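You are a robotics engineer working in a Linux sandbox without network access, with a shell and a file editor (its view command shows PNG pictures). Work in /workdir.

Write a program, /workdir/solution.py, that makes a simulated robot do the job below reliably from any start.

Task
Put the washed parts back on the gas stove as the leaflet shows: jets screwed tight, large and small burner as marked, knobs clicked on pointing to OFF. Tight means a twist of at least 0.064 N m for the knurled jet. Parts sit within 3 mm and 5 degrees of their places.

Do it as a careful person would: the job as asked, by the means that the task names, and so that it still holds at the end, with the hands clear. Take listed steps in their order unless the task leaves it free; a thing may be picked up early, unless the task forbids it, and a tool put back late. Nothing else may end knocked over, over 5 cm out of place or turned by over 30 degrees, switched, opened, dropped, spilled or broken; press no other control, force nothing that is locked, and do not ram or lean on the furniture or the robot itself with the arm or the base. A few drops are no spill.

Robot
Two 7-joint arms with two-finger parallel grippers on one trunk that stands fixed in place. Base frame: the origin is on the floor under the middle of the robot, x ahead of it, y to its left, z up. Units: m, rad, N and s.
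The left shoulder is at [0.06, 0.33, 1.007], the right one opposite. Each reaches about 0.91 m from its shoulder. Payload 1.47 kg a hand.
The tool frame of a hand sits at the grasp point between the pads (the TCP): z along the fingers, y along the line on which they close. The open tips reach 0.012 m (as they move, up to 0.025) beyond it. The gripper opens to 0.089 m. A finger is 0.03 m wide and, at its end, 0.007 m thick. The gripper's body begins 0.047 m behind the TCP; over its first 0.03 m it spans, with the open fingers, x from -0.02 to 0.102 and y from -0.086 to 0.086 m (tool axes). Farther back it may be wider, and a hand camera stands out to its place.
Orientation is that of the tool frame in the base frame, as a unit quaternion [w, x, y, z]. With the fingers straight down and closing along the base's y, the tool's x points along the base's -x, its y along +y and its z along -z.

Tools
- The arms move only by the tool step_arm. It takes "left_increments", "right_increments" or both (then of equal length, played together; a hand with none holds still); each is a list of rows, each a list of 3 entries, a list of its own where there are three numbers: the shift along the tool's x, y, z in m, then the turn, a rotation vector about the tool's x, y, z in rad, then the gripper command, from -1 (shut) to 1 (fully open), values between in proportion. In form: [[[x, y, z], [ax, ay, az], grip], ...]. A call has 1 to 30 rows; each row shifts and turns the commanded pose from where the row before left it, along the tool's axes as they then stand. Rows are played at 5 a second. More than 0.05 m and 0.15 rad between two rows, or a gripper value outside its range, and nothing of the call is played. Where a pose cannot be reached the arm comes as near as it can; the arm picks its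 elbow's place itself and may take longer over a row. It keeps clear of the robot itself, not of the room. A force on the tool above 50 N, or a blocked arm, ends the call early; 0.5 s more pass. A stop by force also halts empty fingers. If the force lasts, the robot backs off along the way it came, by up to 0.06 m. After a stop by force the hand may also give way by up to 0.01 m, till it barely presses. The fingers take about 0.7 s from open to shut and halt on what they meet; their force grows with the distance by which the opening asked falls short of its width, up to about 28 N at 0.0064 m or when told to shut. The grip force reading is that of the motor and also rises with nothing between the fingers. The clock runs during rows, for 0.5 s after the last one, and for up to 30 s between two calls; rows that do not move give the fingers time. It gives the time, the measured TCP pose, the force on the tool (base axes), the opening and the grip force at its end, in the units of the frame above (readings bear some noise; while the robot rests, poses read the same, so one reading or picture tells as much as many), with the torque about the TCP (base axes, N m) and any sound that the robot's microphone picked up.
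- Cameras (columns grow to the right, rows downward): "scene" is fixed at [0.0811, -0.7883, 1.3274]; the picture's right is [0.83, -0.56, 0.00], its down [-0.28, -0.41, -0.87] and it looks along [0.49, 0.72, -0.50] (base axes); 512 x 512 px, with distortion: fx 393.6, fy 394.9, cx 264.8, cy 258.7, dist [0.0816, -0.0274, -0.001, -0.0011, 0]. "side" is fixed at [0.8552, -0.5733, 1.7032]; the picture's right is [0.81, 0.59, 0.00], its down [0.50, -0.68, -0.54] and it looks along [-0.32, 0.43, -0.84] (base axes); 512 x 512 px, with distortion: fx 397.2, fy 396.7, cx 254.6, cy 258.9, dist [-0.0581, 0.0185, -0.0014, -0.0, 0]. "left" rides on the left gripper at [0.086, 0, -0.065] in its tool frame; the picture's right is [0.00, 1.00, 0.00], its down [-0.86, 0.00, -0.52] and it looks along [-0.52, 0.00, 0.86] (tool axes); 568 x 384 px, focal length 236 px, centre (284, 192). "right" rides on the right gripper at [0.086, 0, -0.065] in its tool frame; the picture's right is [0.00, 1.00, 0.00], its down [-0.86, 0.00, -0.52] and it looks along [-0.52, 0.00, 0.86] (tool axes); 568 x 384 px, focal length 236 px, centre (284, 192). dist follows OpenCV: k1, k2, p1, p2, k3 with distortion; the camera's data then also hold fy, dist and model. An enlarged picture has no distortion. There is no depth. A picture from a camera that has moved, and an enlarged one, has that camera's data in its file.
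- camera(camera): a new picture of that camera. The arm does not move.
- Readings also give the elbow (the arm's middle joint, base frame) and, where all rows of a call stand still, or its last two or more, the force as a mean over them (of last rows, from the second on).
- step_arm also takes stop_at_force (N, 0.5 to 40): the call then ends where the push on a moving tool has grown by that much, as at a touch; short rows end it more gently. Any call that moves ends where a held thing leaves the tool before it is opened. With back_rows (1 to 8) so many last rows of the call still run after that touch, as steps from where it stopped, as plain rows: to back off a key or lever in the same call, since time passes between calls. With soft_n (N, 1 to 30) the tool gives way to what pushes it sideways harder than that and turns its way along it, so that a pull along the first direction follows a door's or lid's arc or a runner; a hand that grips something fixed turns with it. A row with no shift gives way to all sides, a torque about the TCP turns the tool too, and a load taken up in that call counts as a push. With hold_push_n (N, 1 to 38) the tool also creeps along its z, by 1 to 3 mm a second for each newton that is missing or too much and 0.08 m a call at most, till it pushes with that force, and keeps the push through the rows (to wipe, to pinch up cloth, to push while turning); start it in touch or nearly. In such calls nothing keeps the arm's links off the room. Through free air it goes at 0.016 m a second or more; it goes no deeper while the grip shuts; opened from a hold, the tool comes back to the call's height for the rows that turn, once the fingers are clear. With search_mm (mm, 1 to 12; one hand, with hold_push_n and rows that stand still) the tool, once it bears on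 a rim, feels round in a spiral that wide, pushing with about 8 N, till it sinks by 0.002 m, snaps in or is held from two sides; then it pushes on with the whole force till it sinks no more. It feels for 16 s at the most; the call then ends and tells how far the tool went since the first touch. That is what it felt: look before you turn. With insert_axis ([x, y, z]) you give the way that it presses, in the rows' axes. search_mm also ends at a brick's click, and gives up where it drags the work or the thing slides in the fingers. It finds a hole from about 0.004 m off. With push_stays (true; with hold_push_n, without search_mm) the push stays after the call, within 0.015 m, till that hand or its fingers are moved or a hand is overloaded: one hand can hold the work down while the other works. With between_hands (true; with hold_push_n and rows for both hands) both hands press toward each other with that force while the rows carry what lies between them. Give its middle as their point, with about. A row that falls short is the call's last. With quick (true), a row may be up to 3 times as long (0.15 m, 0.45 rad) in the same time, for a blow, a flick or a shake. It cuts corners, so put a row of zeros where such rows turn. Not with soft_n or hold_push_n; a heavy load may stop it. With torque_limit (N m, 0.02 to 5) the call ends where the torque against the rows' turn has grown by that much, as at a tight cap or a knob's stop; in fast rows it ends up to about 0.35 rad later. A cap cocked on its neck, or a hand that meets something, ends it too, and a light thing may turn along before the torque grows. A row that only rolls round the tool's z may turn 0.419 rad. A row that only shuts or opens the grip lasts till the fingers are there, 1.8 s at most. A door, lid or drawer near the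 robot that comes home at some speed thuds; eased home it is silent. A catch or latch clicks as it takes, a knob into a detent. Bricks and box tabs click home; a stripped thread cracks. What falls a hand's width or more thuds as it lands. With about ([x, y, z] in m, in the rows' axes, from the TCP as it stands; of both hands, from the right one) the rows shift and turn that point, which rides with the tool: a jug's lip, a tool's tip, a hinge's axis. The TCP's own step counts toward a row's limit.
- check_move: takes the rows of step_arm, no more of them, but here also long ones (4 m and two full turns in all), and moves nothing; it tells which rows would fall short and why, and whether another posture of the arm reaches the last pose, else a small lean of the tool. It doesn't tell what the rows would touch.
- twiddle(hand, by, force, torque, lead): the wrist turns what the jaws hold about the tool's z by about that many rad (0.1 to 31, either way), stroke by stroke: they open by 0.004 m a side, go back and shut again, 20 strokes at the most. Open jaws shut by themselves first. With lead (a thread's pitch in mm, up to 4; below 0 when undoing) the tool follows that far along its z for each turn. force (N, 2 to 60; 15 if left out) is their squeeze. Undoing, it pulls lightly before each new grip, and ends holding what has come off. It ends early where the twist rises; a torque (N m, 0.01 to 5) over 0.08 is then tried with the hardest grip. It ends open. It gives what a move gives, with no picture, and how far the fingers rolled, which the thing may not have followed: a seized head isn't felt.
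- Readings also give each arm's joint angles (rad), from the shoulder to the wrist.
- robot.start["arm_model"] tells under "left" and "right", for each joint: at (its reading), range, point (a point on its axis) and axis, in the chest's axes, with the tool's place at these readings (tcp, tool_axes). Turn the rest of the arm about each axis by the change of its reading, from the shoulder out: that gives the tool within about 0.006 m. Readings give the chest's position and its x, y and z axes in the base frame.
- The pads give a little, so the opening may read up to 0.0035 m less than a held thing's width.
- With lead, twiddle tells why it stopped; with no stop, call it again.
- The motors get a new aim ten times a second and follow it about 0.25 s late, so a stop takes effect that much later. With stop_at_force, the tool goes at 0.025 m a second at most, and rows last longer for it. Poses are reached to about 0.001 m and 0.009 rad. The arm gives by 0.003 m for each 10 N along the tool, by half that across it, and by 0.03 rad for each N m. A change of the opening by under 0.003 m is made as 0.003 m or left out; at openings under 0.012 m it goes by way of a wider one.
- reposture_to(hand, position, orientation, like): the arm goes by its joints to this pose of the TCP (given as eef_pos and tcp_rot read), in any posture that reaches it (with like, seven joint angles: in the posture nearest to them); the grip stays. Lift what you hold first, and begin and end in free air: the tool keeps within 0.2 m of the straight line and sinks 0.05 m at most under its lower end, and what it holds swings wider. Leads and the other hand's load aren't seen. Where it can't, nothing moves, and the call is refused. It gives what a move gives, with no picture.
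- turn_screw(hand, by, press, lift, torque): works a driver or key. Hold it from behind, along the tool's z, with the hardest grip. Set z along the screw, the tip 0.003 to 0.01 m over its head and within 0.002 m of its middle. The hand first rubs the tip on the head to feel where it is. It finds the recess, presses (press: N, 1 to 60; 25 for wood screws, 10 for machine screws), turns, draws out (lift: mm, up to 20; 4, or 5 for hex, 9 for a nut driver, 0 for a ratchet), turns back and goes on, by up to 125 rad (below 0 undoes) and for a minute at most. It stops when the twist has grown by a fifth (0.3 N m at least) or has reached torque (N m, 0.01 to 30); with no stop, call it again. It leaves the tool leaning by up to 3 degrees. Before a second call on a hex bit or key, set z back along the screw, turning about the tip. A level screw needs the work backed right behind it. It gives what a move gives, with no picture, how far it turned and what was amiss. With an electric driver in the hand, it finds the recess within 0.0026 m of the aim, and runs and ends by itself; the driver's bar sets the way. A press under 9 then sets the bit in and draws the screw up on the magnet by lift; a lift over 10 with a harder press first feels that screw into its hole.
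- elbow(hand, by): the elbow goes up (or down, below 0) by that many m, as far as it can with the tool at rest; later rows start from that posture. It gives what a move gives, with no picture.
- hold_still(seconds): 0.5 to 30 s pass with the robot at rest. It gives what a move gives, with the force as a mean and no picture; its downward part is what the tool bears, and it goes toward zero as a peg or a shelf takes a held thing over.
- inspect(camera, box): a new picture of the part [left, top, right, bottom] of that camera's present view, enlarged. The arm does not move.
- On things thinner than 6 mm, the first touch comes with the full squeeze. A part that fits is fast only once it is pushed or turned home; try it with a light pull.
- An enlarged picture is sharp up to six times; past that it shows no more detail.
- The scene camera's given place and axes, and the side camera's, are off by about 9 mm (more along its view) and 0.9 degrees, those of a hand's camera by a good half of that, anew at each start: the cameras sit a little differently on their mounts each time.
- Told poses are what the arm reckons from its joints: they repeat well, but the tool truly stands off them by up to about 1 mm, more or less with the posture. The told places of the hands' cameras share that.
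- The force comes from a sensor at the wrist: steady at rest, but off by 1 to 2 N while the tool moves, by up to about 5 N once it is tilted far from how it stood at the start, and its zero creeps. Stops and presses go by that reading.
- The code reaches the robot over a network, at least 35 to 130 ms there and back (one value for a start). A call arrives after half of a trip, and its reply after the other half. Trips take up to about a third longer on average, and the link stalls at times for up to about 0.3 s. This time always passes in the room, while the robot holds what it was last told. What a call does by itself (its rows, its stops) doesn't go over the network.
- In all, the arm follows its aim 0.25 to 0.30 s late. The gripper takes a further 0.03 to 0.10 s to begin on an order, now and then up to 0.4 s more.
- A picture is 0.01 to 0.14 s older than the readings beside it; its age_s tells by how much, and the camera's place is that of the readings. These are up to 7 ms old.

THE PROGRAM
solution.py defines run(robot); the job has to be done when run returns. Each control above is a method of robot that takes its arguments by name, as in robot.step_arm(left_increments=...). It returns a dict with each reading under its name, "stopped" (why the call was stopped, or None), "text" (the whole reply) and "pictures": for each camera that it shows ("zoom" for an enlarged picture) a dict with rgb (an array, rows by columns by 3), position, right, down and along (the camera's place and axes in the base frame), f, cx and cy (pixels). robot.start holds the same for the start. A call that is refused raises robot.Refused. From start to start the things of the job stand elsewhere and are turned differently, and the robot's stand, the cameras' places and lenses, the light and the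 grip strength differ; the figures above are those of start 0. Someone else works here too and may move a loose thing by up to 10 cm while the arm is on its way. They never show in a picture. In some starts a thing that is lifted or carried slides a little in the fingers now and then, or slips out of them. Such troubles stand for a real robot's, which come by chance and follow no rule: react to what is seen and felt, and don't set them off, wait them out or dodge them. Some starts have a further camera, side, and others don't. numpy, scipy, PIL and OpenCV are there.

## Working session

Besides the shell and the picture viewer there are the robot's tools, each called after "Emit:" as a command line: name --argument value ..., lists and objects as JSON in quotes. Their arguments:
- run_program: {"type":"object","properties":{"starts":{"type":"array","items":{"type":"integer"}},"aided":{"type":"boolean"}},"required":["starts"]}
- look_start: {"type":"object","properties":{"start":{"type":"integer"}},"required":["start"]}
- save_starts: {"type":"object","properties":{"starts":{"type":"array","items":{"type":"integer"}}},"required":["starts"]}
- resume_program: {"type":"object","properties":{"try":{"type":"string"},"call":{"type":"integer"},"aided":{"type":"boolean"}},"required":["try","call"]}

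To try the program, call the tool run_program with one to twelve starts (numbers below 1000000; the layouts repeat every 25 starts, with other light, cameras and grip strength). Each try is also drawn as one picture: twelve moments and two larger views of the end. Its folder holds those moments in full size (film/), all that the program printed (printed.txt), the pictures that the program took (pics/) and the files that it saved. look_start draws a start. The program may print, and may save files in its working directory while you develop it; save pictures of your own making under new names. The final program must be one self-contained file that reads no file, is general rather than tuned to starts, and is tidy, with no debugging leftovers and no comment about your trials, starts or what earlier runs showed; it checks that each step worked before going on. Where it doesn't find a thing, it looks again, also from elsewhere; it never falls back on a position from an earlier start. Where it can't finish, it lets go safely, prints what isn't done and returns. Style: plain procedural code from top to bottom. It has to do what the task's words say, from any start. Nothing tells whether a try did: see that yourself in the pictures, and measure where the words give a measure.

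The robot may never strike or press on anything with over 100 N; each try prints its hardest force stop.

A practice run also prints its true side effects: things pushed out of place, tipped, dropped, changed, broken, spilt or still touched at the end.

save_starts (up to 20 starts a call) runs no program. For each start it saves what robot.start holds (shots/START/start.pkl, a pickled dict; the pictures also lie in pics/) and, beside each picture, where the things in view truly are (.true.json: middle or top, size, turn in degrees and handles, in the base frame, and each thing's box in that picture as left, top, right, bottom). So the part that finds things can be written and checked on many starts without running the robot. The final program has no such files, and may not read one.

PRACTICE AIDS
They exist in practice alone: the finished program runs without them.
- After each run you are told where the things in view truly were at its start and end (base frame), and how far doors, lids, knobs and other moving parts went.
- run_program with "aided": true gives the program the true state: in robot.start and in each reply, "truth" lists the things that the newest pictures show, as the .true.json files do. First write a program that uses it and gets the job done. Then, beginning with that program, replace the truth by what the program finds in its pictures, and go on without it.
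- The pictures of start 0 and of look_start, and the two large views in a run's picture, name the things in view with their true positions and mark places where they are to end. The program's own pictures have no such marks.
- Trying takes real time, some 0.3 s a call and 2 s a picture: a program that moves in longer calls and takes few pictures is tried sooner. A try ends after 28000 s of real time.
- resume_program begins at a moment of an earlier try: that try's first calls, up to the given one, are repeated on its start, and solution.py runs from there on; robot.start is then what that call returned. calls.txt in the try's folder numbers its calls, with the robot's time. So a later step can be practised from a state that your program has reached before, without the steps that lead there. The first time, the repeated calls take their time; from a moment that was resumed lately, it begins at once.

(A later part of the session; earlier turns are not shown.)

Emit:
run_program --starts '[0,1,2,3,4,6,8,11]' --aided true

```text
start 0: the program ran to its end; ended at 1409 s after 942 calls; force stops 0; side effects: none; picture: runs/020_start0/film.png
truly, at the start (base frame, m): gas stove middle [0.669, -0.01, 0.787], turned -90.0 degrees; drip dish middle [0.485, 0.286, 0.756], turned -108.0 degrees; large burner base middle [0.739, -0.453, 0.767], turned 43.0 degrees; large flame ring middle [0.623, 0.416, 0.755], turned -150.0 degrees; large burner cap middle [0.53, -0.44, 0.756], turned -90.0 degrees; pan support middle [0.715, 0.285, 0.782], turned -90.0 degrees; drip dish middle [0.504, -0.304, 0.756], turned 81.0 degrees; small burner base middle [0.754, 0.41, 0.767], turned 26.0 degrees; small flame ring middle [0.624, -0.435, 0.755], turned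 1.0 degrees; small burner cap middle [0.46, 0.42, 0.756], turned -176.0 degrees; pan support middle [0.715, -0.305, 0.782], turned -90.0 degrees; knurled jet middle [0.517, 0.151, 0.759], turned 71.0 degrees; gas knob middle [0.444, 0.031, 0.757], turned 43.0 degrees; knurled jet middle [0.464, 0.141, 0.759], turned 3.0 degrees; gas knob middle [0.466, -0.146, 0.761], turned -114.0 degrees
truly, at the end (base frame, m): gas stove middle [0.668, -0.01, 0.787], turned -90.0 degrees; drip dish middle [0.699, 0.082, 0.814], turned -92.0 degrees; large burner base middle [0.7, 0.082, 0.828], turned 118.0 degrees; large flame ring middle [0.7, 0.082, 0.846], turned -165.0 degrees; large burner cap middle [0.701, 0.083, 0.852], turned -120.0 degrees; pan support middle [0.698, 0.083, 0.84], turned -180.0 degrees; drip dish middle [0.699, -0.101, 0.814], turned 67.0 degrees; small burner base middle [0.699, -0.102, 0.828], turned -35.0 degrees; small flame ring middle [0.699, -0.102, 0.846], turned 31.0 degrees; small burner cap middle [0.7, -0.101, 0.852], turned 63.0 degrees; pan support middle [0.699, -0.101, 0.84], turned -90.0 degrees; knurled jet middle [0.699, 0.082, 0.825], turned 55.0 degrees; gas knob middle [0.573, 0.036, 0.821], turned -90.0 degrees; knurled jet middle [0.698, -0.102, 0.825], turned -25.0 degrees; gas knob middle [0.572, -0.056, 0.821], turned -90.0 degrees
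Trying again: the dish cannot be brought to its place as it is held
All parts are back on the stove.

start 1: the program ran to its end; ended at 1717 s after 1122 calls; force stops 0; side effects: none; picture: runs/020_start1/film.png
truly, at the start (base frame, m): gas stove middle [0.718, -0.068, 0.787], turned -90.0 degrees; drip dish middle [0.583, 0.222, 0.756], turned -90.0 degrees; large burner base middle [0.795, -0.498, 0.767], turned -90.0 degrees; large flame ring middle [0.659, 0.363, 0.755], turned 152.0 degrees; large burner cap middle [0.607, -0.487, 0.756], turned -43.0 degrees; pan support middle [0.889, 0.258, 0.779], turned -93.0 degrees; drip dish middle [0.584, -0.358, 0.756], turned -90.0 degrees; small burner base middle [0.767, 0.384, 0.767], turned -70.0 degrees; small flame ring middle [0.721, -0.501, 0.755], turned 110.0 degrees; small burner cap middle [0.529, 0.356, 0.756], turned 129.0 degrees; pan support middle [0.764, -0.363, 0.782], turned -90.0 degrees; knurled jet middle [0.493, -0.076, 0.749], turned -101.0 degrees; gas knob middle [0.516, 0.07, 0.761], turned -96.0 degrees; knurled jet middle [0.561, 0.027, 0.759], turned 44.0 degrees; gas knob middle [0.492, -0.151, 0.757], turned -99.0 degrees
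truly, at the end (base frame, m): gas stove middle [0.718, -0.068, 0.787], turned -90.0 degrees; drip dish middle [0.748, 0.024, 0.814], turned -60.0 degrees; large burner base middle [0.748, 0.025, 0.828], turned -45.0 degrees; large flame ring middle [0.749, 0.025, 0.846], turned 166.0 degrees; large burner cap middle [0.75, 0.026, 0.852], turned 63.0 degrees; pan support middle [0.748, 0.025, 0.84], turned 0.0 degrees; drip dish middle [0.749, -0.159, 0.814], turned -90.0 degrees; small burner base middle [0.749, -0.16, 0.828], turned -159.0 degrees; small flame ring middle [0.749, -0.161, 0.846], turned 141.0 degrees; small burner cap middle [0.749, -0.161, 0.852], turned 115.0 degrees; pan support middle [0.749, -0.16, 0.84], turned 0.0 degrees; knurled jet middle [0.748, -0.16, 0.825], turned -86.0 degrees; gas knob middle [0.622, -0.022, 0.821], turned -90.0 degrees; knurled jet middle [0.748, 0.024, 0.825], turned 76.0 degrees; gas knob middle [0.622, -0.114, 0.821], turned -90.0 degrees
Trying again: the large cap was not found
Trying again: no way was found to take hold of the large cap
Trying again: no way was found to take hold of the large cap
Trying again: no way was found to take hold of the large cap
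Stopped: the large cap could not be put in its place
Not done: large cap on the left

start 2: the program ran to its end; ended at 1878 s after 1344 calls; force stops 0; side effects: none; picture: runs/020_start2/film.png
truly, at the start (base frame, m): gas stove middle [0.719, -0.11, 0.787], turned -90.0 degrees; drip dish middle [0.585, 0.18, 0.756], turned -90.0 degrees; large burner base middle [0.767, -0.55, 0.767], turned 73.0 degrees; large flame ring middle [0.715, 0.336, 0.755], turned -62.0 degrees; large burner cap middle [0.536, -0.557, 0.756], turned -7.0 degrees; pan support middle [0.765, 0.185, 0.782], turned -90.0 degrees; drip dish middle [0.585, -0.4, 0.756], turned -90.0 degrees; small burner base middle [0.795, 0.32, 0.767], turned -90.0 degrees; small flame ring middle [0.649, -0.528, 0.755], turned -88.0 degrees; small burner cap middle [0.59, 0.326, 0.756], turned -33.0 degrees; pan support middle [0.765, -0.405, 0.782], turned -90.0 degrees; knurled jet middle [0.537, -0.302, 0.759], turned 80.0 degrees; gas knob middle [0.516, 0.044, 0.761], turned -137.0 degrees; knurled jet middle [0.495, -0.081, 0.749], turned -4.0 degrees; gas knob middle [0.55, -0.209, 0.761], turned 60.0 degrees; draining board middle [0.68, -0.11, 0.748], turned -90.0 degrees
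truly, at the end (base frame, m): gas stove middle [0.719, -0.109, 0.787], turned -90.0 degrees; drip dish middle [0.748, -0.017, 0.814], turned -104.0 degrees; large burner base middle [0.748, -0.016, 0.828], turned 119.0 degrees; large flame ring middle [0.749, -0.016, 0.846], turned -47.0 degrees; large burner cap middle [0.749, -0.016, 0.852], turned 113.0 degrees; pan support middle [0.749, -0.016, 0.84], turned -90.0 degrees; drip dish middle [0.749, -0.201, 0.814], turned -75.0 degrees; small burner base middle [0.75, -0.201, 0.828], turned -104.0 degrees; small flame ring middle [0.75, -0.2, 0.846], turned -59.0 degrees; small burner cap middle [0.751, -0.2, 0.852], turned -31.0 degrees; pan support middle [0.749, -0.199, 0.84], turned 0.0 degrees; knurled jet middle [0.749, -0.201, 0.825], turned 96.0 degrees; gas knob middle [0.623, -0.063, 0.821], turned -90.0 degrees; knurled jet middle [0.749, -0.017, 0.825], turned -34.0 degrees; gas knob middle [0.623, -0.155, 0.821], turned -89.0 degrees
Trying again: the support is not where it was
Trying again: the large cap was not found
Trying again: the large cap was not found
Trying again: the large cap was not found
Stopped: the large cap could not be put in its place
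Not done: large cap on the left, small cap on the right

start 3: the program ran to its end; ended at 1343 s after 829 calls; force stops 0; side effects: none; picture: runs/020_start3/film.png
truly, at the start (base frame, m): gas stove middle [0.719, -0.11, 0.787], turned -90.0 degrees; drip dish middle [0.585, 0.18, 0.756], turned -90.0 degrees; large burner base middle [0.759, -0.531, 0.767], turned -80.0 degrees; large flame ring middle [0.669, 0.319, 0.755], turned -148.0 degrees; large burner cap middle [0.537, -0.543, 0.756], turned -29.0 degrees; pan support middle [0.765, 0.185, 0.782], turned -90.0 degrees; drip dish middle [0.585, -0.4, 0.756], turned -90.0 degrees; small burner base middle [0.849, 0.334, 0.767], turned -136.0 degrees; small flame ring middle [0.68, -0.533, 0.755], turned 54.0 degrees; small burner cap middle [0.495, 0.31, 0.752], turned -107.0 degrees; pan support middle [0.765, -0.405, 0.782], turned -90.0 degrees; knurled jet middle [0.495, -0.152, 0.749], turned -116.0 degrees; gas knob middle [0.495, 0.074, 0.757], turned 9.0 degrees; knurled jet middle [0.558, -0.243, 0.759], turned 96.0 degrees; gas knob middle [0.539, -0.195, 0.761], turned 102.0 degrees; draining board middle [0.68, -0.11, 0.748], turned -90.0 degrees
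truly, at the end (base frame, m): gas stove middle [0.719, -0.11, 0.787], turned -90.0 degrees; drip dish middle [0.749, -0.017, 0.814], turned -105.0 degrees; large burner base middle [0.749, -0.017, 0.828], turned -50.0 degrees; large flame ring middle [0.75, -0.017, 0.846], turned -118.0 degrees; large burner cap middle [0.75, -0.017, 0.852], turned 91.0 degrees; pan support middle [0.765, 0.185, 0.782], turned -90.0 degrees; drip dish middle [0.749, -0.201, 0.814], turned -75.0 degrees; small burner base middle [0.75, -0.202, 0.828], turned -136.0 degrees; small flame ring middle [0.749, -0.201, 0.846], turned 84.0 degrees; small burner cap middle [0.494, 0.31, 0.752], turned -107.0 degrees; pan support middle [0.765, -0.405, 0.782], turned -90.0 degrees; knurled jet middle [0.749, -0.018, 0.825], turned -152.0 degrees; gas knob middle [0.495, 0.075, 0.757], turned 9.0 degrees; knurled jet middle [0.749, -0.202, 0.825], turned 112.0 degrees; gas knob middle [0.539, -0.195, 0.761], turned 102.0 degrees
Trying again: the small cap is not where it was
Trying again: the small cap is not where it was
Trying again: the small cap is not where it was
Trying again: the small cap is not where it was
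Stopped: the small cap could not be put in its place
Not done: small cap on the right, support on the left, support on the right, knob on the left, knob on the right

start 4: the program ran to its end; ended at 1819 s after 1250 calls; force stops 0; side effects: none; picture: runs/020_start4/film.png
truly, at the start (base frame, m): gas stove middle [0.669, -0.06, 0.787], turned -90.0 degrees; drip dish middle [0.535, 0.23, 0.756], turned -90.0 degrees; large burner base middle [0.797, -0.511, 0.767], turned -156.0 degrees; large flame ring middle [0.451, 0.394, 0.754], turned 98.0 degrees; large burner cap middle [0.544, -0.475, 0.756], turned 131.0 degrees; pan support middle [0.715, 0.235, 0.782], turned -90.0 degrees; drip dish middle [0.535, -0.35, 0.756], turned -90.0 degrees; small burner base middle [0.777, 0.376, 0.767], turned 80.0 degrees; small flame ring middle [0.441, -0.481, 0.751], turned -89.0 degrees; small burner cap middle [0.643, 0.377, 0.756], turned 60.0 degrees; pan support middle [0.715, -0.355, 0.782], turned -90.0 degrees; knurled jet middle [0.502, -0.137, 0.759], turned -128.0 degrees; gas knob middle [0.489, 0.126, 0.761], turned -89.0 degrees; knurled jet middle [0.463, -0.071, 0.759], turned 20.0 degrees; gas knob middle [0.487, -0.243, 0.761], turned 66.0 degrees; draining board middle [0.63, -0.06, 0.748], turned -90.0 degrees
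truly, at the end (base frame, m): gas stove middle [0.669, -0.059, 0.787], turned -90.0 degrees; drip dish middle [0.698, 0.032, 0.814], turned -133.0 degrees; large burner base middle [0.699, 0.032, 0.828], turned -111.0 degrees; large flame ring middle [0.7, 0.032, 0.846], turned 23.0 degrees; large burner cap middle [0.7, 0.032, 0.852], turned -119.0 degrees; pan support middle [0.697, 0.032, 0.84], turned -90.0 degrees; drip dish middle [0.699, -0.151, 0.814], turned -90.0 degrees; small burner base middle [0.699, -0.152, 0.828], turned -10.0 degrees; small flame ring middle [0.699, -0.152, 0.846], turned 31.0 degrees; small burner cap middle [0.698, -0.152, 0.852], turned -30.0 degrees; pan support middle [0.7, -0.151, 0.84], turned 1.0 degrees; knurled jet middle [0.699, -0.151, 0.825], turned -126.0 degrees; gas knob middle [0.573, -0.013, 0.821], turned -90.0 degrees; knurled jet middle [0.699, 0.033, 0.825], turned 50.0 degrees; gas knob middle [0.573, -0.105, 0.821], turned -90.0 degrees; cross handle middle [0.715, 0.545, 0.748], turned -70.0 degrees
Trying again: the jet did not come up with the hand
Trying again: the left arm was stopped on its way
Trying again: the large cap was not found
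Trying again: the large cap was not found
Stopped: the large cap could not be put in its place
Not done: large cap on the left

start 6: the program ran to its end; ended at 1371 s after 916 calls; force stops 0; side effects: none; picture: runs/020_start6/film.png
truly, at the start (base frame, m): gas stove middle [0.627, -0.066, 0.787], turned -89.0 degrees; drip dish middle [0.488, 0.221, 0.756], turned -89.0 degrees; large burner base middle [0.73, -0.5, 0.767], turned -93.0 degrees; large flame ring middle [0.604, 0.384, 0.755], turned 78.0 degrees; large burner cap middle [0.495, -0.499, 0.756], turned -89.0 degrees; pan support middle [0.668, 0.229, 0.782], turned -89.0 degrees; drip dish middle [0.498, -0.359, 0.756], turned -89.0 degrees; small burner base middle [0.696, 0.365, 0.767], turned -89.0 degrees; small flame ring middle [0.605, -0.497, 0.755], turned -89.0 degrees; small burner cap middle [0.498, 0.364, 0.756], turned -152.0 degrees; pan support middle [0.678, -0.361, 0.782], turned -89.0 degrees; knurled jet middle [0.439, -0.238, 0.759], turned -82.0 degrees; gas knob middle [0.425, 0.012, 0.761], turned 77.0 degrees; knurled jet middle [0.432, 0.108, 0.759], turned -65.0 degrees; gas knob middle [0.406, -0.185, 0.758], turned 108.0 degrees; draining board middle [0.588, -0.067, 0.748], turned -89.0 degrees
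truly, at the end (base frame, m): gas stove middle [0.627, -0.066, 0.787], turned -89.0 degrees; drip dish middle [0.655, 0.026, 0.814], turned -86.0 degrees; large burner base middle [0.656, 0.027, 0.828], turned -46.0 degrees; large flame ring middle [0.655, 0.027, 0.846], turned 48.0 degrees; large burner cap middle [0.656, 0.027, 0.852], turned -29.0 degrees; pan support middle [0.668, 0.229, 0.782], turned -89.0 degrees; drip dish middle [0.659, -0.156, 0.814], turned -93.0 degrees; small burner base middle [0.658, -0.158, 0.828], turned -178.0 degrees; small flame ring middle [0.658, -0.158, 0.846], turned -59.0 degrees; small burner cap middle [0.409, 0.45, 0.746], turned 132.0 degrees; pan support middle [0.678, -0.361, 0.782], turned -89.0 degrees; knurled jet middle [0.659, -0.157, 0.825], turned -80.0 degrees; gas knob middle [0.425, 0.012, 0.761], turned 77.0 degrees; knurled jet middle [0.656, 0.027, 0.825], turned -79.0 degrees; gas knob middle [0.393, -0.157, 0.751], turned 89.0 degrees; cross handle middle [0.665, 0.545, 0.748], turned -70.0 degrees
Trying again: the right arm was stopped on its way
Stopped: it found no way there; nothing moved
Not done: small cap on the right, support on the left, support on the right, knob on the left, knob on the right

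start 8: the program ran to its end; ended at 1966 s after 1368 calls; force stops 0; side effects: none; picture: runs/020_start8/film.png
truly, at the start (base frame, m): gas stove middle [0.719, -0.06, 0.787], turned -90.0 degrees; drip dish middle [0.585, 0.23, 0.756], turned -90.0 degrees; large burner base middle [0.795, -0.49, 0.767], turned -90.0 degrees; large flame ring middle [0.695, 0.385, 0.755], turned -61.0 degrees; large burner cap middle [0.563, -0.5, 0.756], turned 138.0 degrees; pan support middle [0.765, 0.235, 0.782], turned -90.0 degrees; drip dish middle [0.585, -0.35, 0.756], turned -90.0 degrees; small burner base middle [0.836, 0.365, 0.767], turned 77.0 degrees; small flame ring middle [0.721, -0.492, 0.755], turned -90.0 degrees; small burner cap middle [0.58, 0.394, 0.756], turned 99.0 degrees; pan support middle [0.765, -0.355, 0.782], turned -90.0 degrees; knurled jet middle [0.534, -0.197, 0.759], turned -88.0 degrees; gas knob middle [0.506, 0.106, 0.761], turned 13.0 degrees; knurled jet middle [0.487, -0.242, 0.747], turned 94.0 degrees; gas knob middle [0.53, -0.139, 0.761], turned -162.0 degrees; draining board middle [0.68, -0.06, 0.748], turned -90.0 degrees
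truly, at the end (base frame, m): gas stove middle [0.719, -0.059, 0.787], turned -90.0 degrees; drip dish middle [0.749, 0.033, 0.814], turned -60.0 degrees; large burner base middle [0.749, 0.033, 0.828], turned -45.0 degrees; large flame ring middle [0.75, 0.032, 0.846], turned -136.0 degrees; large burner cap middle [0.75, 0.033, 0.852], turned 122.0 degrees; pan support middle [0.75, 0.032, 0.84], turned -90.0 degrees; drip dish middle [0.749, -0.152, 0.814], turned -88.0 degrees; small burner base middle [0.749, -0.152, 0.828], turned 17.0 degrees; small flame ring middle [0.75, -0.152, 0.846], turned -60.0 degrees; small burner cap middle [0.75, -0.152, 0.852], turned 97.0 degrees; pan support middle [0.749, -0.152, 0.84], turned 0.0 degrees; knurled jet middle [0.748, 0.033, 0.825], turned -86.0 degrees; gas knob middle [0.623, -0.014, 0.821], turned -90.0 degrees; knurled jet middle [0.749, -0.151, 0.825], turned 74.0 degrees; gas knob middle [0.623, -0.106, 0.821], turned -90.0 degrees
Trying again: the large cap was not found
Trying again: the large cap was not found
Trying again: the large cap was not found
Trying again: the large cap was not found
Stopped: the large cap could not be put in its place
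Not done: large cap on the left

start 11: the program ran to its end; ended at 305 s after 213 calls; force stops 0; side effects: none; picture: runs/020_start11/film.png
truly, at the start (base frame, m): gas stove middle [0.616, -0.047, 0.787], turned -90.0 degrees; drip dish middle [0.482, 0.243, 0.756], turned -90.0 degrees; large burner base middle [0.737, -0.478, 0.767], turned -145.0 degrees; large flame ring middle [0.588, 0.383, 0.755], turned -90.0 degrees; large burner cap middle [0.406, -0.483, 0.756], turned 104.0 degrees; pan support middle [0.662, 0.248, 0.782], turned -90.0 degrees; drip dish middle [0.455, -0.336, 0.756], turned -89.0 degrees; small burner base middle [0.673, 0.393, 0.767], turned 158.0 degrees; small flame ring middle [0.604, -0.5, 0.755], turned -176.0 degrees; small burner cap middle [0.504, 0.371, 0.756], turned 1.0 degrees; pan support middle [0.686, -0.336, 0.782], turned 98.0 degrees; knurled jet middle [0.408, 0.106, 0.759], turned 109.0 degrees; gas knob middle [0.412, 0.039, 0.761], turned 19.0 degrees; knurled jet middle [0.37, -0.22, 0.749], turned -101.0 degrees; gas knob middle [0.394, -0.143, 0.758], turned -64.0 degrees; draining board middle [0.577, -0.047, 0.748], turned -90.0 degrees
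truly, at the end (base frame, m): gas stove middle [0.616, -0.047, 0.787], turned -90.0 degrees; drip dish middle [0.482, 0.243, 0.756], turned -90.0 degrees; large burner base middle [0.737, -0.478, 0.767], turned -145.0 degrees; large flame ring middle [0.588, 0.383, 0.755], turned -90.0 degrees; large burner cap middle [0.406, -0.484, 0.756], turned 104.0 degrees; pan support middle [0.662, 0.248, 0.782], turned -90.0 degrees; drip dish middle [0.455, -0.336, 0.756], turned -89.0 degrees; small burner base middle [0.673, 0.393, 0.767], turned 158.0 degrees; small flame ring middle [0.604, -0.5, 0.755], turned -176.0 degrees; small burner cap middle [0.504, 0.371, 0.756], turned 1.0 degrees; pan support middle [0.686, -0.336, 0.782], turned 98.0 degrees; knurled jet middle [0.407, -0.447, 0.758], turned -85.0 degrees; gas knob middle [0.412, 0.039, 0.761], turned 19.0 degrees; knurled jet middle [0.37, -0.22, 0.749], turned -101.0 degrees; gas knob middle [0.394, -0.143, 0.758], turned -64.0 degrees; cross handle middle [0.665, 0.545, 0.748], turned -70.0 degrees
Trying again: the jet is not where it was
Stopped: it found no way there; nothing moved
Not done: jet on the left, jet on the right, dish on the left, dish on the right, large base on the left, small base on the right, large ring on the left, small ring on the right, large cap on the left, small cap on the right, support on the left, support on the right, knob on the left, knob on the right
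```

```bash
cd /workdir; for s in 0 1 2 3 4 6 8 11; do echo "== $s"; grep -E "^# . (strokes|tight|pressed)" runs/020_start$s/log.txt | sed -E 's/ +/ /g' | cut -c1-150; done
```

```text
== 0
# l strokes 60 0.7717 [0. 0. 0.0317] 0.0 0.226 -0.0
# l tight True [0 0 0 0 0 0 0 0 1 1 1]
# r strokes 60 0.7717 [0. 0. 0.0317] 0.0 0.1864 -0.0004
# r tight True [0 0 0 0 0 0 0 0 1 1 1]
# r pressed [-2.7 -1.7 20.1] [-0.771 0.2002 10.6432] 0.0
# r pressed [-2.8 -1.4 16.3] [-0.9845 0.0883 -1.4307] 4.0
# r pressed [-3.1 -1.6 16.4] [-0.6988 -0.3381 -1.7153] 4.1
== 1
# r strokes 45 1.277 [-0.0025 0. 0.0334] 30.0 0.361 -0.0001
# r tight True [0 0 0 0 0 0 0 0 0 0 0 0 1 1]
# r strokes 60 0.9728 [0.0013 0. 0.0322] 10.0 0.3061 -0.0002
# r tight True [1 1 1 1 1 0 1 0 1 1 1]
# r pressed [-1.6 -0.8 17.2] [-0.6128 -0.0806 -1.489 ] 3.6
# r pressed [-0.9 -1.1 16.5] [-0.875 0.0624 -0.9951] 3.6
== 2
# l strokes 45 1.277 [-0.0025 0. 0.0334] 30.0 0.3354 0.0004
# l tight True [0 0 0 0 0 0 0 0 0 0 0 1 1 1]
# r strokes 60 0.9728 [0.0013 0. 0.0322] 10.0 0.2435 -0.0001
# r tight True [0 0 0 0 0 0 0 0 1 1 1]
# r pressed [5.5 2.8 1.3] [-0.7974 -0.0905 -1.1791] 4.8
# r pressed [-3. -1. 16.6] [-0.6059 -0.2912 -0.6785] 6.0
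== 3
# l strokes 45 1.277 [-0.0025 0. 0.0334] 30.0 0.3424 -0.0003
# l tight True [0 1 1 1 1 1 1 1 1 1 1 1 1 1]
# r strokes 60 0.9728 [0.0013 0. 0.0322] 10.0 0.2379 0.0009
# r tight True [0 0 0 0 0 0 0 0 1 1 1]
== 4
# l strokes 60 0.9728 [0.0013 0. 0.0322] 10.0 0.2592 0.0002
# l tight True [0 0 0 0 0 0 0 0 1 1 1]
# r strokes 60 0.7717 [0. 0. 0.0317] 0.0 0.1602 -0.0009
# r tight True [0 0 0 0 0 0 0 0 1 1 1]
# r pressed [-2.1 -0.5 13.1] [-1.0027 -0.421 -1.2678] 4.5
# r pressed [-3. -2. 17.2] [-0.2184 0.0354 -0.9608] 6.3
== 6
# r strokes 60 0.7717 [0. 0. 0.0317] 0.0 0.3523 0.0007
# r tight True [0 0 0 0 0 0 0 0 1 1 1]
# r strokes 60 0.7717 [0. 0. 0.0317] 0.0 0.1602 0.0006
# r tight True [0 0 0 0 0 0 0 0 1 1 1]
== 8
# l strokes 60 1.277 [-0.0025 0. 0.0334] 30.0 0.503 -0.0003
# l tight True [0 0 0 0 0 0 0 0 1 1 1]
# r strokes 60 0.9728 [0.0013 0. 0.0322] 10.0 0.3402 -0.001
# r tight True [0 0 0 0 0 0 0 0 1 1 1]
# r pressed [5. 4. 4.6] [-1.4795 -0.1242 -2.3741] 6.3
# r pressed [-1.8 -0.6 15.6] [-0.6354 0.5161 -0.8368] 7.1
== 11
```

```bash
cd /workdir && for s in 0 1 2 3 4 6 8 11; do echo "== $s"; grep -B5 -m3 -E "TROUBLE|STOPPED" runs/020_start$s/log.txt | grep -v locate | sed -E 's/\[ +/[/g; s/ +/ /g' | cut -c1-260; done
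```

```text
== 0
 554.5 l n7 at [0.5016 0.351 0.7787] h-15 t0 err [0.4 1. -0.5] F [0.1 0.1 0.3] T [-0.01 0.03 0.01] w 21.3 q [27 16 -28 134 14 32 -28] e-0.04 est 0.366 [0 31 -18] {'stop_at_force': 4} 
 555.9 l n2 at [0.5015 0.3509 0.7794] h-15 t0 err [0.3 0.9 0.2] F [0.4 0.3 1.3] T [-0.17 0.08 0.01] w 5.1 q [26 16 -28 134 14 32 -28] e-0.04 est 0.366 [0 31 -18] 
 558.8 l n12 at [0.5017 0.3507 0.8373] h-15 t0 err [0.5 0.7 -0.5] F [0.1 0. -0.9] T [0.04 0. 0. ] w 4.5 q [29 7 -31 133 5 41 -21] e-0.02 est 0.374 [0 41 -17] {'stop_at_force': 8} 
 560.2 l n4 at [0.5017 0.3506 0.8372] h-15 t0 err [0.5 0.6 -0.6] F [0.1 0.1 -0.9] T [0.02 0. 0. ] w 4.5 q [29 7 -31 133 5 41 -21] e-0.02 est 0.374 [0 41 -18] 
# l !hold dish[[0.4867 0.29 0.7978] l10.2 y-15 s0.58] moved [1.0594 -2.2582 9.36 ] [9.9372 -0.7023 0.0535] ov96 TRUE err [0.5 0.9 0.2] tilt 10 yaw -108.0
# l TROUBLE the dish cannot be brought to its place as it is held
== 1
# r seen large cap[[0.7662 -0.2073 0.8162] l23.4 y0 s0.20]
 1625.1 r n10 at [0.7692 -0.5461 0.9677] h0 t31 err [0.2 0.7 0.7] F [0.2 2.1 -0.6] T [-0.26 -0.01 -0.14] w 88.8 q [123 -50 -122 78 -43 43 3] e-0.11 est 0.570 [16 36 29] 
 1627.4 r n7 at [0.6396 -0.5468 0.9676] h0 t31 err [0.6 0.3 0.6] F [0.3 1.4 -0.8] T [-0.16 -0.01 -0.08] w 88.8 q [91 -35 -106 112 -39 32 2] e-0.14 est 0.455 [26 28 40] 
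 1629.7 r n7 at [0.5099 -0.5478 0.968 ] h-0 t31 err [0.9 -0.5 1. ] F [0.5 1.4 -0.2] T [-0.17 0.06 -0.09] w 88.8 q [48 -36 -75 136 -38 30 -3] e-0.17 est 0.349 [33 28 51] 
 1631.9 r n7 at [0.3797 -0.5482 0.9679] h0 t31 err [0.7 -0.7 0.9] F [0.7 1.8 -0.5] T [-0.21 0.06 -0.11] w 88.8 q [17 -57 -58 153 -43 42 -9] e-0.23 est 0.262 [35 38 62] 
# r TROUBLE the large cap was not found
--
 1681.5 l n20 at [0.7281 0.0347 0.9035] h-24 t10 err [-0.7 -0.3 0.6] F [0.6 0.4 0.6] T [-0.06 0.12 -0.02] w 88.8 q [15 52 18 54 -15 65 7] e0.02 est 0.624 [0 64 0] 
 1683.8 l n8 at [0.6951 0.0491 0.9424] h-24 t10 err [-1. -0.4 0.6] F [1.1 -0.3 0.2] T [0.04 0.17 -0.01] w 88.8 q [12 41 19 68 -14 63 7] e0.03 est 0.600 [0 63 0] 
# l !placed large cap[[0.7499 0.0266 0.8441] l3.6 y0 s0.47] [0.2641 0.6947 -1.3673] 0.4655 False ov277 TRUE err [0.3 0.4 -2.1] tilt 0 yaw 63.0
# l TROUBLE no way was found to take hold of the large cap
 1686.2 l n4 at [0.6952 0.0491 0.9422] h-24 t10 err [-0.9 -0.4 0.4] F [1. -0.3 0.2] T [0.05 0.17 -0.01] w 88.8 q [12 41 19 68 -14 63 7] e0.03 est 0.600 [0 63 0] 
 1687.2 l n2 at [0.6952 0.0491 0.9422] h-24 t10 err [-0.9 -0.4 0.4] F [1.1 -0.5 0.2] T [0.07 0.17 0. ] w 88.8 q [12 41 19 68 -14 63 7] e0.03 est 0.600 [0 63 0] 
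 1689.2 l n7 at [0.6956 0.0495 0.9566] h-24 t10 err [-0.5 0. -0.2] F [0.8 -0.2 0.4] T [0.02 0.14 0. ] w 88.8 q [12 40 19 66 -14 66 6] e0.03 est 0.604 [0 65 0] 
 1691.3 l n7 at [0.6956 0.0495 0.9565] h-24 t10 err [-0.5 0. -0.3] F [0.8 -0.1 0.3] T [0.02 0.14 0. ] w 88.8 q [12 40 19 66 -14 66 6] e0.03 est 0.604 [0 65 0] 
 1693.3 l n7 at [0.6956 0.0494 0.9565] h-24 t10 err [-0.5 -0.1 -0.3] F [0.8 -0.2 0.2] T [0.02 0.14 0. ] w 88.8 q [12 40 19 66 -14 66 6] e0.03 est 0.604 [0 65 0] 
# l TROUBLE no way was found to take hold of the large cap
== 2
# r !look support[[0.7666 -0.404 0.7499] l0.1 y45 s0.62] ov179 TRUE err [1.5 1. -0.1] tilt 0 yaw -90.0
# r plan cost 0.1 gap 8 pick h-45 t0 end h45 t0 -> support[[0.7495 -0.1999 0.8071] l0.0 y45 s-1.00] 1.3857 2
 1204.4 r n10 at [0.735 -0.3724 0.8278] h-45 t0 err [0.5 0. 0.1] F [0.5 -0.1 0.5] T [0. 0.09 -0.02] w 88.8 q [-1 50 -4 66 3 64 40] e0.01 est 0.604 [0 64 -41] 
# r !near support[[0.7679 -0.3957 0.753 ] l1.5 y45 s0.03] ov180 TRUE err [55.5 -4.5 3. ] tilt 0 yaw -90.0
# r TROUBLE the support is not where it was
--
 1593.7 r n7 at [0.7711 -0.3481 0.9688] h0 t31 err [-0.6 -0.3 0.9] F [0.7 -0.2 0.6] T [0.03 0.16 -0.03] w 88.8 q [136 -42 -123 89 -52 41 28] e-0.11 est 0.535 [1 29 3] 
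 1596.5 r n10 at [0.772 -0.5883 0.9698] h0 t31 err [-1.5 -0.5 1.9] F [0.8 -0.1 0.7] T [0.02 0.18 -0.03] w 88.8 q [122 -55 -120 70 -45 48 -2] e-0.10 est 0.588 [17 40 32] 
 1598.7 r n7 at [0.6431 -0.5886 0.9682] h0 t31 err [-0.4 0.1 0.3] F [0.8 -0.1 0.8] T [0.02 0.18 -0.02] w 88.8 q [91 -39 -107 107 -40 35 -2] e-0.14 est 0.476 [27 31 45] 
 1601.0 r n7 at [0.5136 -0.5893 0.9686] h0 t31 err [0.1 0.4 0.7] F [0.8 -0.1 0.6] T [0.03 0.16 -0.03] w 88.8 q [52 -37 -82 131 -38 32 -8] e-0.17 est 0.374 [34 31 57] 
 1603.2 r n7 at [0.3835 -0.5897 0.9684] h0 t31 err [0. 0.9 0.5] F [0.8 -0.1 0.6] T [0.02 0.16 -0.03] w 88.8 q [20 -54 -64 147 -42 42 -15] e-0.23 est 0.292 [37 39 69] 
# r TROUBLE the large cap was not found
--
 1724.3 r n7 at [0.7713 -0.3473 0.9688] h-0 t31 err [-0.4 0.5 0.9] F [0.9 0. 0.8] T [0.02 0.19 -0.04] w 88.8 q [34 36 -44 90 41 36 -26] e0.09 est 0.536 [1 29 2] 
 1727.1 r n10 at [0.7729 -0.5872 0.9691] h-0 t31 err [-0.6 0.6 1.2] F [0.8 0.1 0.9] T [0.01 0.19 -0.04] w 88.8 q [2 45 -39 70 51 50 -47] e0.07 est 0.589 [17 40 32] 
 1729.4 r n7 at [0.6432 -0.5877 0.9685] h-0 t31 err [-0.3 1. 0.6] F [0.9 0.2 1. ] T [-0.01 0.21 -0.05] w 88.8 q [13 21 -45 106 48 39 -59] e0.07 est 0.476 [26 31 44] 
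 1731.6 r n7 at [0.5132 -0.589 0.9695] h-0 t31 err [-0.3 0.7 1.6] F [0.8 0.2 0.9] T [-0.01 0.2 -0.05] w 88.8 q [17 -7 -49 132 24 28 -52] e-0.02 est 0.375 [34 31 56] 
 1733.9 r n7 at [0.383 -0.5898 0.9677] h-0 t31 err [-0.5 0.8 -0.2] F [0.8 0.1 0.7] T [0.01 0.18 -0.04] w 88.8 q [-5 -32 -41 150 2 32 -47] e-0.11 est 0.292 [37 39 69] 
# r TROUBLE the large cap was not found
== 3
# r plan cost 0.6 gap 8 pick h117 t11 end h30 t24 -> small cap[[0.7492 -0.2016 0.8463] l0.0 y-0 s-1.00] 2.4613 2
 1044.8 r n26 at [0.4882 0.3119 0.8523] h117 t11 err [0.4 -0.1 0.8] F [-0.2 -0.5 -1. ] T [0.1 -0.05 0. ] w 88.9 q [42 63 29 49 -25 56 -55] e-0.04 est 0.632 [5 54 66] 
 1048.5 r n15 at [0.4872 0.3124 0.7782] h117 t11 err [-0.6 0.4 0.7] F [-0.2 -0.1 -0.6] T [0.03 -0.03 0. ] w 88.9 q [43 69 27 50 -26 49 -54] e-0.04 est 0.629 [6 47 66] {'stop_at_force': 6} 
 1050.0 r n4 at [0.4874 0.3122 0.7785] h117 t11 err [-0.4 0.2 1. ] F [-0.4 -0.4 -1. ] T [0.08 -0.08 -0.01] w 88.9 q [43 69 27 50 -26 49 -54] e-0.04 est 0.629 [6 47 66] 
# r !near small cap[[0.4974 0.3095 0.7451] l23.8 y5 s0.32] ov144 TRUE err [1.1 -0.5 -1.6] tilt 24 yaw -107.0
# r TROUBLE the small cap is not where it was
--
# r plan cost 0.6 gap 8 pick h113 t12 end h30 t24 -> small cap[[0.7492 -0.2016 0.8463] l0.0 y-0 s-1.00] 2.414 2
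 1131.0 r n24 at [0.4868 0.3116 0.8508] h113 t12 err [-1.3 -0.8 -0.1] F [-0.6 -0.4 -0.6] T [0.07 -0.11 0. ] w 88.9 q [36 68 47 47 -44 61 -44] e-0.05 est 0.632 [5 54 61] 
 1134.6 r n15 at [0.4868 0.3124 0.7773] h113 t12 err [-1.3 0. 0.4] F [-0.6 -0.7 -0.3] T [0.1 -0.1 0. ] w 88.9 q [36 75 47 48 -48 55 -43] e-0.06 est 0.630 [5 47 62] {'stop_at_force': 6} 
 1136.0 r n4 at [0.4869 0.3124 0.7774] h113 t12 err [-1.2 0. 0.5] F [-0.7 -0.4 -0.2] T [0.06 -0.12 -0.01] w 88.9 q [36 75 47 48 -48 55 -43] e-0.06 est 0.630 [5 47 62] 
# r !near small cap[[0.497 0.3096 0.7451] l24.3 y5 s0.34] ov171 TRUE err [0.6 -0.4 -1.6] tilt 24 yaw -107.0
# r TROUBLE the small cap is not where it was
--
# r plan cost 0.6 gap 8 pick h118 t12 end h30 t24 -> small cap[[0.7492 -0.2016 0.8463] l0.0 y-0 s-1.00] 2.4721 2
 1223.1 r n25 at [0.4867 0.3112 0.8506] h118 t12 err [-1.2 -0.6 -0.4] F [-0.3 -0.1 -0.6] T [0.04 -0.06 0. ] w 88.9 q [37 67 43 47 -39 60 -51] e-0.05 est 0.632 [7 55 67] 
 1226.7 r n15 at [0.4865 0.3124 0.7777] h118 t12 err [-1.4 0.6 0.7] F [-0.2 0. -0.4] T [0.01 -0.04 0. ] w 88.9 q [38 73 41 48 -40 53 -51] e-0.05 est 0.630 [7 48 68] {'stop_at_force': 6} 
 1228.1 r n4 at [0.4865 0.3123 0.7778] h118 t12 err [-1.4 0.5 0.8] F [-0.2 0. -0.6] T [0.01 -0.04 0. ] w 88.9 q [38 73 41 49 -40 53 -51] e-0.05 est 0.630 [7 48 68] 
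# r !near small cap[[0.4974 0.3092 0.7444] l23.4 y4 s0.31] ov197 TRUE err [1.1 -0.7 -2.2] tilt 24 yaw -107.0
# r TROUBLE the small cap is not where it was
== 4
 415.9 r n6 at [0.6996 -0.1513 0.8487] h15 t-0 err [0.8 -0.6 -26.4] F [0.9 -0.2 -0.1] T [0.02 -0.03 0.01] w 14.8 q [7 47 14 70 -11 65 6] e-0.03 est 0.595 [0 64 0] {'stop_at_force': 8} stopped in row 3 (right hand): the force on the tool changed by as much as w
 417.2 r n2 at [0.6997 -0.1513 0.8495] h15 t-0 err [0.9 -0.6 0.8] F [-0.5 0.2 0.1] T [-0.02 -0.08 0. ] w 30.4 q [7 47 14 70 -11 65 6] e-0.03 est 0.595 [0 64 0] 
 419.2 r n7 at [0.6989 -0.151 0.8643] h15 t-0 err [0.1 -0.3 0.6] F [-0.2 0. -0.1] T [0.01 -0.03 0. ] w 30.4 q [7 45 14 69 -11 67 6] e-0.03 est 0.597 [0 66 0] 
 421.2 r n7 at [0.6989 -0.151 0.8644] h15 t-0 err [0.1 -0.3 0.7] F [-0.3 -0.1 -0.1] T [0.03 -0.03 0. ] w 30.4 q [7 45 14 69 -11 67 6] e-0.03 est 0.597 [0 66 0] 
 423.7 r n7 at [0.6989 -0.151 0.8644] h15 t-0 err [0.1 -0.3 0.7] F [-0.2 -0.1 -0.1] T [0.03 -0.02 0. ] w 88.7 q [7 45 14 69 -11 67 6] e-0.03 est 0.597 [0 66 0] 
# r TROUBLE the jet did not come up with the hand
--
 908.2 l n14 at [0.447 0.3955 0.8426] h11 t8 err [0. 0. 1.6] F [-0.5 -0.1 -1. ] T [0.02 -0.08 -0.02] w 58.0 q [-38 -8 28 150 16 30 -12] e-0.02 est 0.292 [-9 29 -6] {'stop_at_force': 8} 
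 909.6 l n4 at [0.4468 0.3955 0.8421] h11 t8 err [-0.2 0. 1.1] F [-0.5 -0.1 -0.9] T [0.02 -0.09 -0.01] w 58.0 q [-38 -8 28 150 16 30 -12] e-0.02 est 0.292 [-9 29 -6] 
# l !hold large ring[[0.4517 0.394 0.8158] l18.6 y13 s0.59] moved [-0.486 0.3056 0.8848] [-0.7357 0.1478 0.1298] ov174 TRUE err [-0.1 0.1 -1. ] tilt 19 yaw 99.0
 913.4 l n29 at [0.5548 0.2794 0.8784] h-42 t1 err [-188. 200.6 0.1] F [-0.3 -0.7 -0.3] T [0.1 -0.04 -0.01] w 0.0 q [-30 14 37 118 -7 52 -31] e0.04 est 0.441 [-4 51 -39] stopped in row 14 (left hand): the held thing left the tool; the commanded pose is now the
# l TROUBLE the left arm was stopped on its way
--
 1668.0 r n7 at [0.7196 -0.2997 0.9674] h0 t31 err [0.9 -0.3 0.1] F [-0.1 0.4 1.7] T [-0.02 0.11 -0.04] w 88.7 q [132 -32 -120 103 -50 36 35] e-0.11 est 0.486 [-3 25 -5] 
 1671.0 r n10 at [0.72 -0.5396 0.9671] h0 t31 err [1.7 -0.2 -0.2] F [-0.3 0.2 1.9] T [0.01 0.1 -0.02] w 88.7 q [111 -44 -116 93 -44 39 5] e-0.13 est 0.524 [20 32 33] 
 1673.3 r n7 at [0.5892 -0.5387 0.9669] h-0 t31 err [0.9 0.5 -0.4] F [-0.1 0. 2. ] T [0.02 0.13 -0.01] w 88.7 q [74 -32 -94 123 -38 29 1] e-0.14 est 0.408 [28 26 43] 
 1675.6 r n7 at [0.4593 -0.5388 0.9673] h0 t31 err [1. 0.2 -0. ] F [-0.2 0.2 1.6] T [0. 0.09 -0.03] w 88.7 q [35 -44 -66 144 -43 34 -2] e-0.19 est 0.307 [34 30 53] 
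 1677.9 r n7 at [0.3293 -0.5383 0.9663] h0 t31 err [1. 0.5 -1. ] F [-0.4 0.1 2.1] T [0.02 0.1 -0.01] w 88.7 q [8 -69 -55 159 -44 50 -12] e-0.25 est 0.231 [35 45 65] 
# r TROUBLE the large cap was not found
== 6
 531.7 r n2 at [0.4251 0.2402 0.7808] h75 t0 err [-0.3 0.7 0.3] F [0.5 0.9 1.1] T [-0.11 -0.16 0.09] w 5.8 q [47 55 18 67 -17 60 -10] e-0.04 est 0.600 [0 58 18] 
 534.7 r n12 at [0.4252 0.2399 0.8384] h75 t0 err [-0.2 0.4 0. ] F [-0.1 0.3 -1. ] T [-0.04 0.06 0.01] w 4.3 q [46 51 19 65 -16 67 -10] e-0.03 est 0.606 [0 65 18] {'stop_at_force': 8} 
 536.1 r n4 at [0.4253 0.2397 0.838 ] h75 t-0 err [-0.1 0.2 -0.4] F [0. 0.4 -1.1] T [-0.04 0.06 0.01] w 4.3 q [46 51 19 65 -16 67 -10] e-0.03 est 0.606 [0 65 18] 
# r !hold dish[[0.487 0.2246 0.7973] l10.1 y75 s0.65] moved [2.1463 -1.1627 10.2703] [9.9207 -0.2878 0.0247] ov89 TRUE err [1.2 1.3 0.7] tilt 10 yaw -88.0
 538.0 r n21 at [0.4247 0.2394 0.889 ] h75 t0 err [-200.3 255.1 -0.7] F [0.1 0.5 -0.1] T [-0.07 0.03 0.01] w 0.0 q [47 49 19 61 -15 73 -11] e-0.03 est 0.613 [0 72 18] stopped in row 7 (right hand): the held thing left the tool; the commanded pose is now the 
# r TROUBLE the right arm was stopped on its way
--
# l !hold small cap[[0.4973 0.3656 0.8066] l0.3 y75 s0.53] moved [-0.7553 -1.1616 1.9888] [-0.0684 -0.0815 -0.0304] ov273 TRUE err [-0.7 0.7 -2.5] tilt 0 yaw -152.0
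 1327.1 l n12 at [0.4985 0.366 1.0004] h75 t24 err [0.4 0.4 0.4] F [-0.4 0.7 0.4] T [-0.16 -0.05 -0.03] w 44.6 q [-130 14 140 125 -35 68 100] e0.04 est 0.403 [26 64 92] 
 1330.7 l n15 at [0.4204 0.4507 1.0605] h-0 t0 err [0.4 0.7 0.5] F [-0.5 0.6 0.3] T [-0.09 -0.12 0. ] w 44.6 q [-121 44 126 118 -34 91 14] e0.19 est 0.428 [0 78 -19] 
 1332.1 l n0 at [0.4203 0.4508 1.0597] h-0 t-0 err [0.3 0.8 -0.3] F [-0.3 0.7 0.1] T [-0.11 -0.1 0. ] w 44.6 q [-160 23 148 120 -12 80 -8] e0.07 est 0.428 [0 78 -19] ELBOW left hand out of reach, approached as far as the arm can: row 1
# l STOPPED it found no way there; nothing moved
== 8
# r seen large cap[[0.9714 -0.2133 0.7412] l12.2 y-0 s0.25]
 1571.2 r n10 at [0.7684 -0.5385 0.9682] h0 t31 err [-0.7 0.3 0.4] F [1.3 1.2 1.6] T [-0.12 0.35 -0.12] w 88.8 q [124 -49 -123 79 -43 43 3] e-0.11 est 0.567 [16 36 28] 
 1573.4 r n7 at [0.6387 -0.5388 0.9679] h0 t31 err [-0.4 -0. 0.1] F [1.3 1.4 1.9] T [-0.15 0.37 -0.13] w 88.8 q [91 -32 -107 113 -36 31 1] e-0.13 est 0.451 [25 27 39] 
 1575.7 r n7 at [0.5088 -0.5387 0.9685] h-0 t31 err [-0.3 0. 0.7] F [1.5 1.3 1.8] T [-0.14 0.38 -0.14] w 88.8 q [46 -34 -73 138 -36 29 -4] e-0.16 est 0.344 [32 28 49] 
 1577.9 r n7 at [0.3792 -0.5383 0.9681] h0 t31 err [0.1 0.4 0.3] F [1.3 1.4 1.7] T [-0.15 0.36 -0.13] w 88.8 q [16 -57 -56 155 -42 42 -8] e-0.22 est 0.257 [34 38 60] 
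# r TROUBLE the large cap was not found
--
# r seen large cap[[0.963 -0.2192 0.7524] l16.8 y0 s0.25]
 1694.9 r n10 at [0.7693 -0.5388 0.9679] h-0 t31 err [0.2 0. 0.1] F [0.7 1.6 1.8] T [-0.17 0.29 -0.15] w 88.8 q [5 39 -33 78 44 44 -43] e0.07 est 0.569 [16 37 28] 
 1697.2 r n7 at [0.6392 -0.5388 0.9673] h-0 t31 err [0.1 -0. -0.5] F [0.8 1.4 1.8] T [-0.14 0.29 -0.14] w 88.8 q [15 15 -39 113 40 32 -50] e0.05 est 0.452 [24 28 38] 
 1699.5 r n7 at [0.5093 -0.5381 0.9681] h0 t31 err [0.2 0.6 0.3] F [1.1 1.2 1.4] T [-0.13 0.29 -0.13] w 88.8 q [13 -14 -40 139 14 24 -40] e-0.04 est 0.344 [32 28 49] 
 1701.8 r n7 at [0.379 -0.5386 0.9673] h0 t31 err [-0.1 0.1 -0.5] F [1. 1.4 1.8] T [-0.15 0.32 -0.14] w 88.8 q [-8 -39 -34 157 -3 32 -37] e-0.12 est 0.256 [34 38 60] 
# r TROUBLE the large cap was not found
--
# r seen large cap[[0.988 -0.1689 0.7412] l6.3 y0 s0.07]
 1821.0 r n10 at [0.7695 -0.5386 0.9675] h0 t31 err [0.4 0.2 -0.3] F [1.4 1.3 1.5] T [-0.14 0.35 -0.15] w 88.8 q [6 40 -36 78 46 44 -44] e0.07 est 0.568 [16 36 28] 
 1823.2 r n7 at [0.6398 -0.5386 0.9683] h0 t31 err [0.7 0.2 0.5] F [1.4 1.3 1.5] T [-0.13 0.35 -0.15] w 88.8 q [18 15 -42 112 41 32 -52] e0.05 est 0.452 [25 28 39] 
 1825.5 r n7 at [0.5098 -0.5383 0.9676] h0 t31 err [0.7 0.4 -0.2] F [1.4 1.3 1.5] T [-0.14 0.35 -0.15] w 88.8 q [16 -14 -43 139 12 24 -39] e-0.05 est 0.345 [32 27 49] 
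 1827.8 r n7 at [0.3797 -0.5382 0.9679] h0 t31 err [0.6 0.5 0.1] F [1.4 1.1 1.5] T [-0.11 0.36 -0.14] w 88.8 q [-5 -40 -36 157 -6 32 -35] e-0.13 est 0.257 [34 38 60] 
# r TROUBLE the large cap was not found
== 11
# r plan cost 0.0 gap 8 pick h46 t0 end h30 t0 -> jet[[0.6461 0.0432 0.8196] l0.0 y-0 s-1.00] 2.0109 2
 141.0 r n9 at [0.4082 0.1053 0.8388] h45 t0 err [0.2 -0.1 0. ] F [-0.3 -0.2 0.2] T [0.04 -0.05 0.01] w 88.8 q [26 28 28 105 -16 50 17] e-0.05 est 0.487 [1 49 -5] 
 144.1 r n12 at [0.4079 0.1047 0.7841] h45 t0 err [-0.1 -0.7 1. ] F [-0.3 0.1 0.2] T [0.01 -0.06 0.01] w 88.8 q [28 33 26 107 -19 44 19] e-0.06 est 0.480 [1 42 -5] {'stop_at_force': 6} 
 145.5 r n4 at [0.408 0.1049 0.7844] h45 t0 err [0. -0.5 1.3] F [-0.2 0.1 0.1] T [0.01 -0.05 0.01] w 88.8 q [28 33 26 107 -19 44 19] e-0.06 est 0.481 [1 42 -5] 
# r !near jet[[0.4006 0.1077 0.751 ] l1.9 y1 s0.13] ov78 TRUE err [-61.4 18.4 1.7] tilt 90 yaw 74.0
# r TROUBLE the jet is not where it was
--
 246.6 r n30 at [0.4979 0.0881 0.8631] h23 t57 err [-0.1 0.9 1.4] F [0.1 0.3 -0.3] T [0.01 0. -0.01] w 14.8 q [107 48 -62 110 174 2 -123] e0.16 est 0.371 [-131 26 -135] 
 249.2 r n15 at [0.5131 0.0857 0.8621] h-24 t77 err [-8.5 0.5 0.4] F [-0.2 0.2 -0.2] T [0.02 0.01 0. ] w 14.8 q [77 93 -56 28 159 -74 -75] e0.01 est 0.497 [-83 79 -137] right hand out of reach, approached as far as the arm can: row 9 (row 9: the arm is stretch
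 251.8 r n10 at [0.5146 0.0854 0.9998] h-24 t77 err [1.5 -0.3 -0.2] F [-0.3 0.2 -0.6] T [-0.02 -0.04 0. ] w 14.8 q [80 74 -51 39 150 -73 -84] e0.03 est 0.492 [-80 81 -124] 
 256.3 r n19 at [0.4214 -0.4505 1.0601] h-0 t0 err [1.4 -0.5 0.1] F [-0.3 0. -0.1] T [0.01 -0.05 0. ] w 14.8 q [105 -44 -80 93 136 -95 -156] e-0.14 est 0.428 [0 78 18] 
 257.6 r n0 at [0.4209 -0.4502 1.0609] h-0 t0 err [0.9 -0.2 0.9] F [-0.1 0. -0.3] T [0.03 -0.02 0.02] w 14.8 q [107 -25 -103 90 156 -85 -175] e-0.08 est 0.427 [0 78 18] ELBOW right hand out of reach, approached as far as the arm can: row 1
# r STOPPED it found no way there; nothing moved
```

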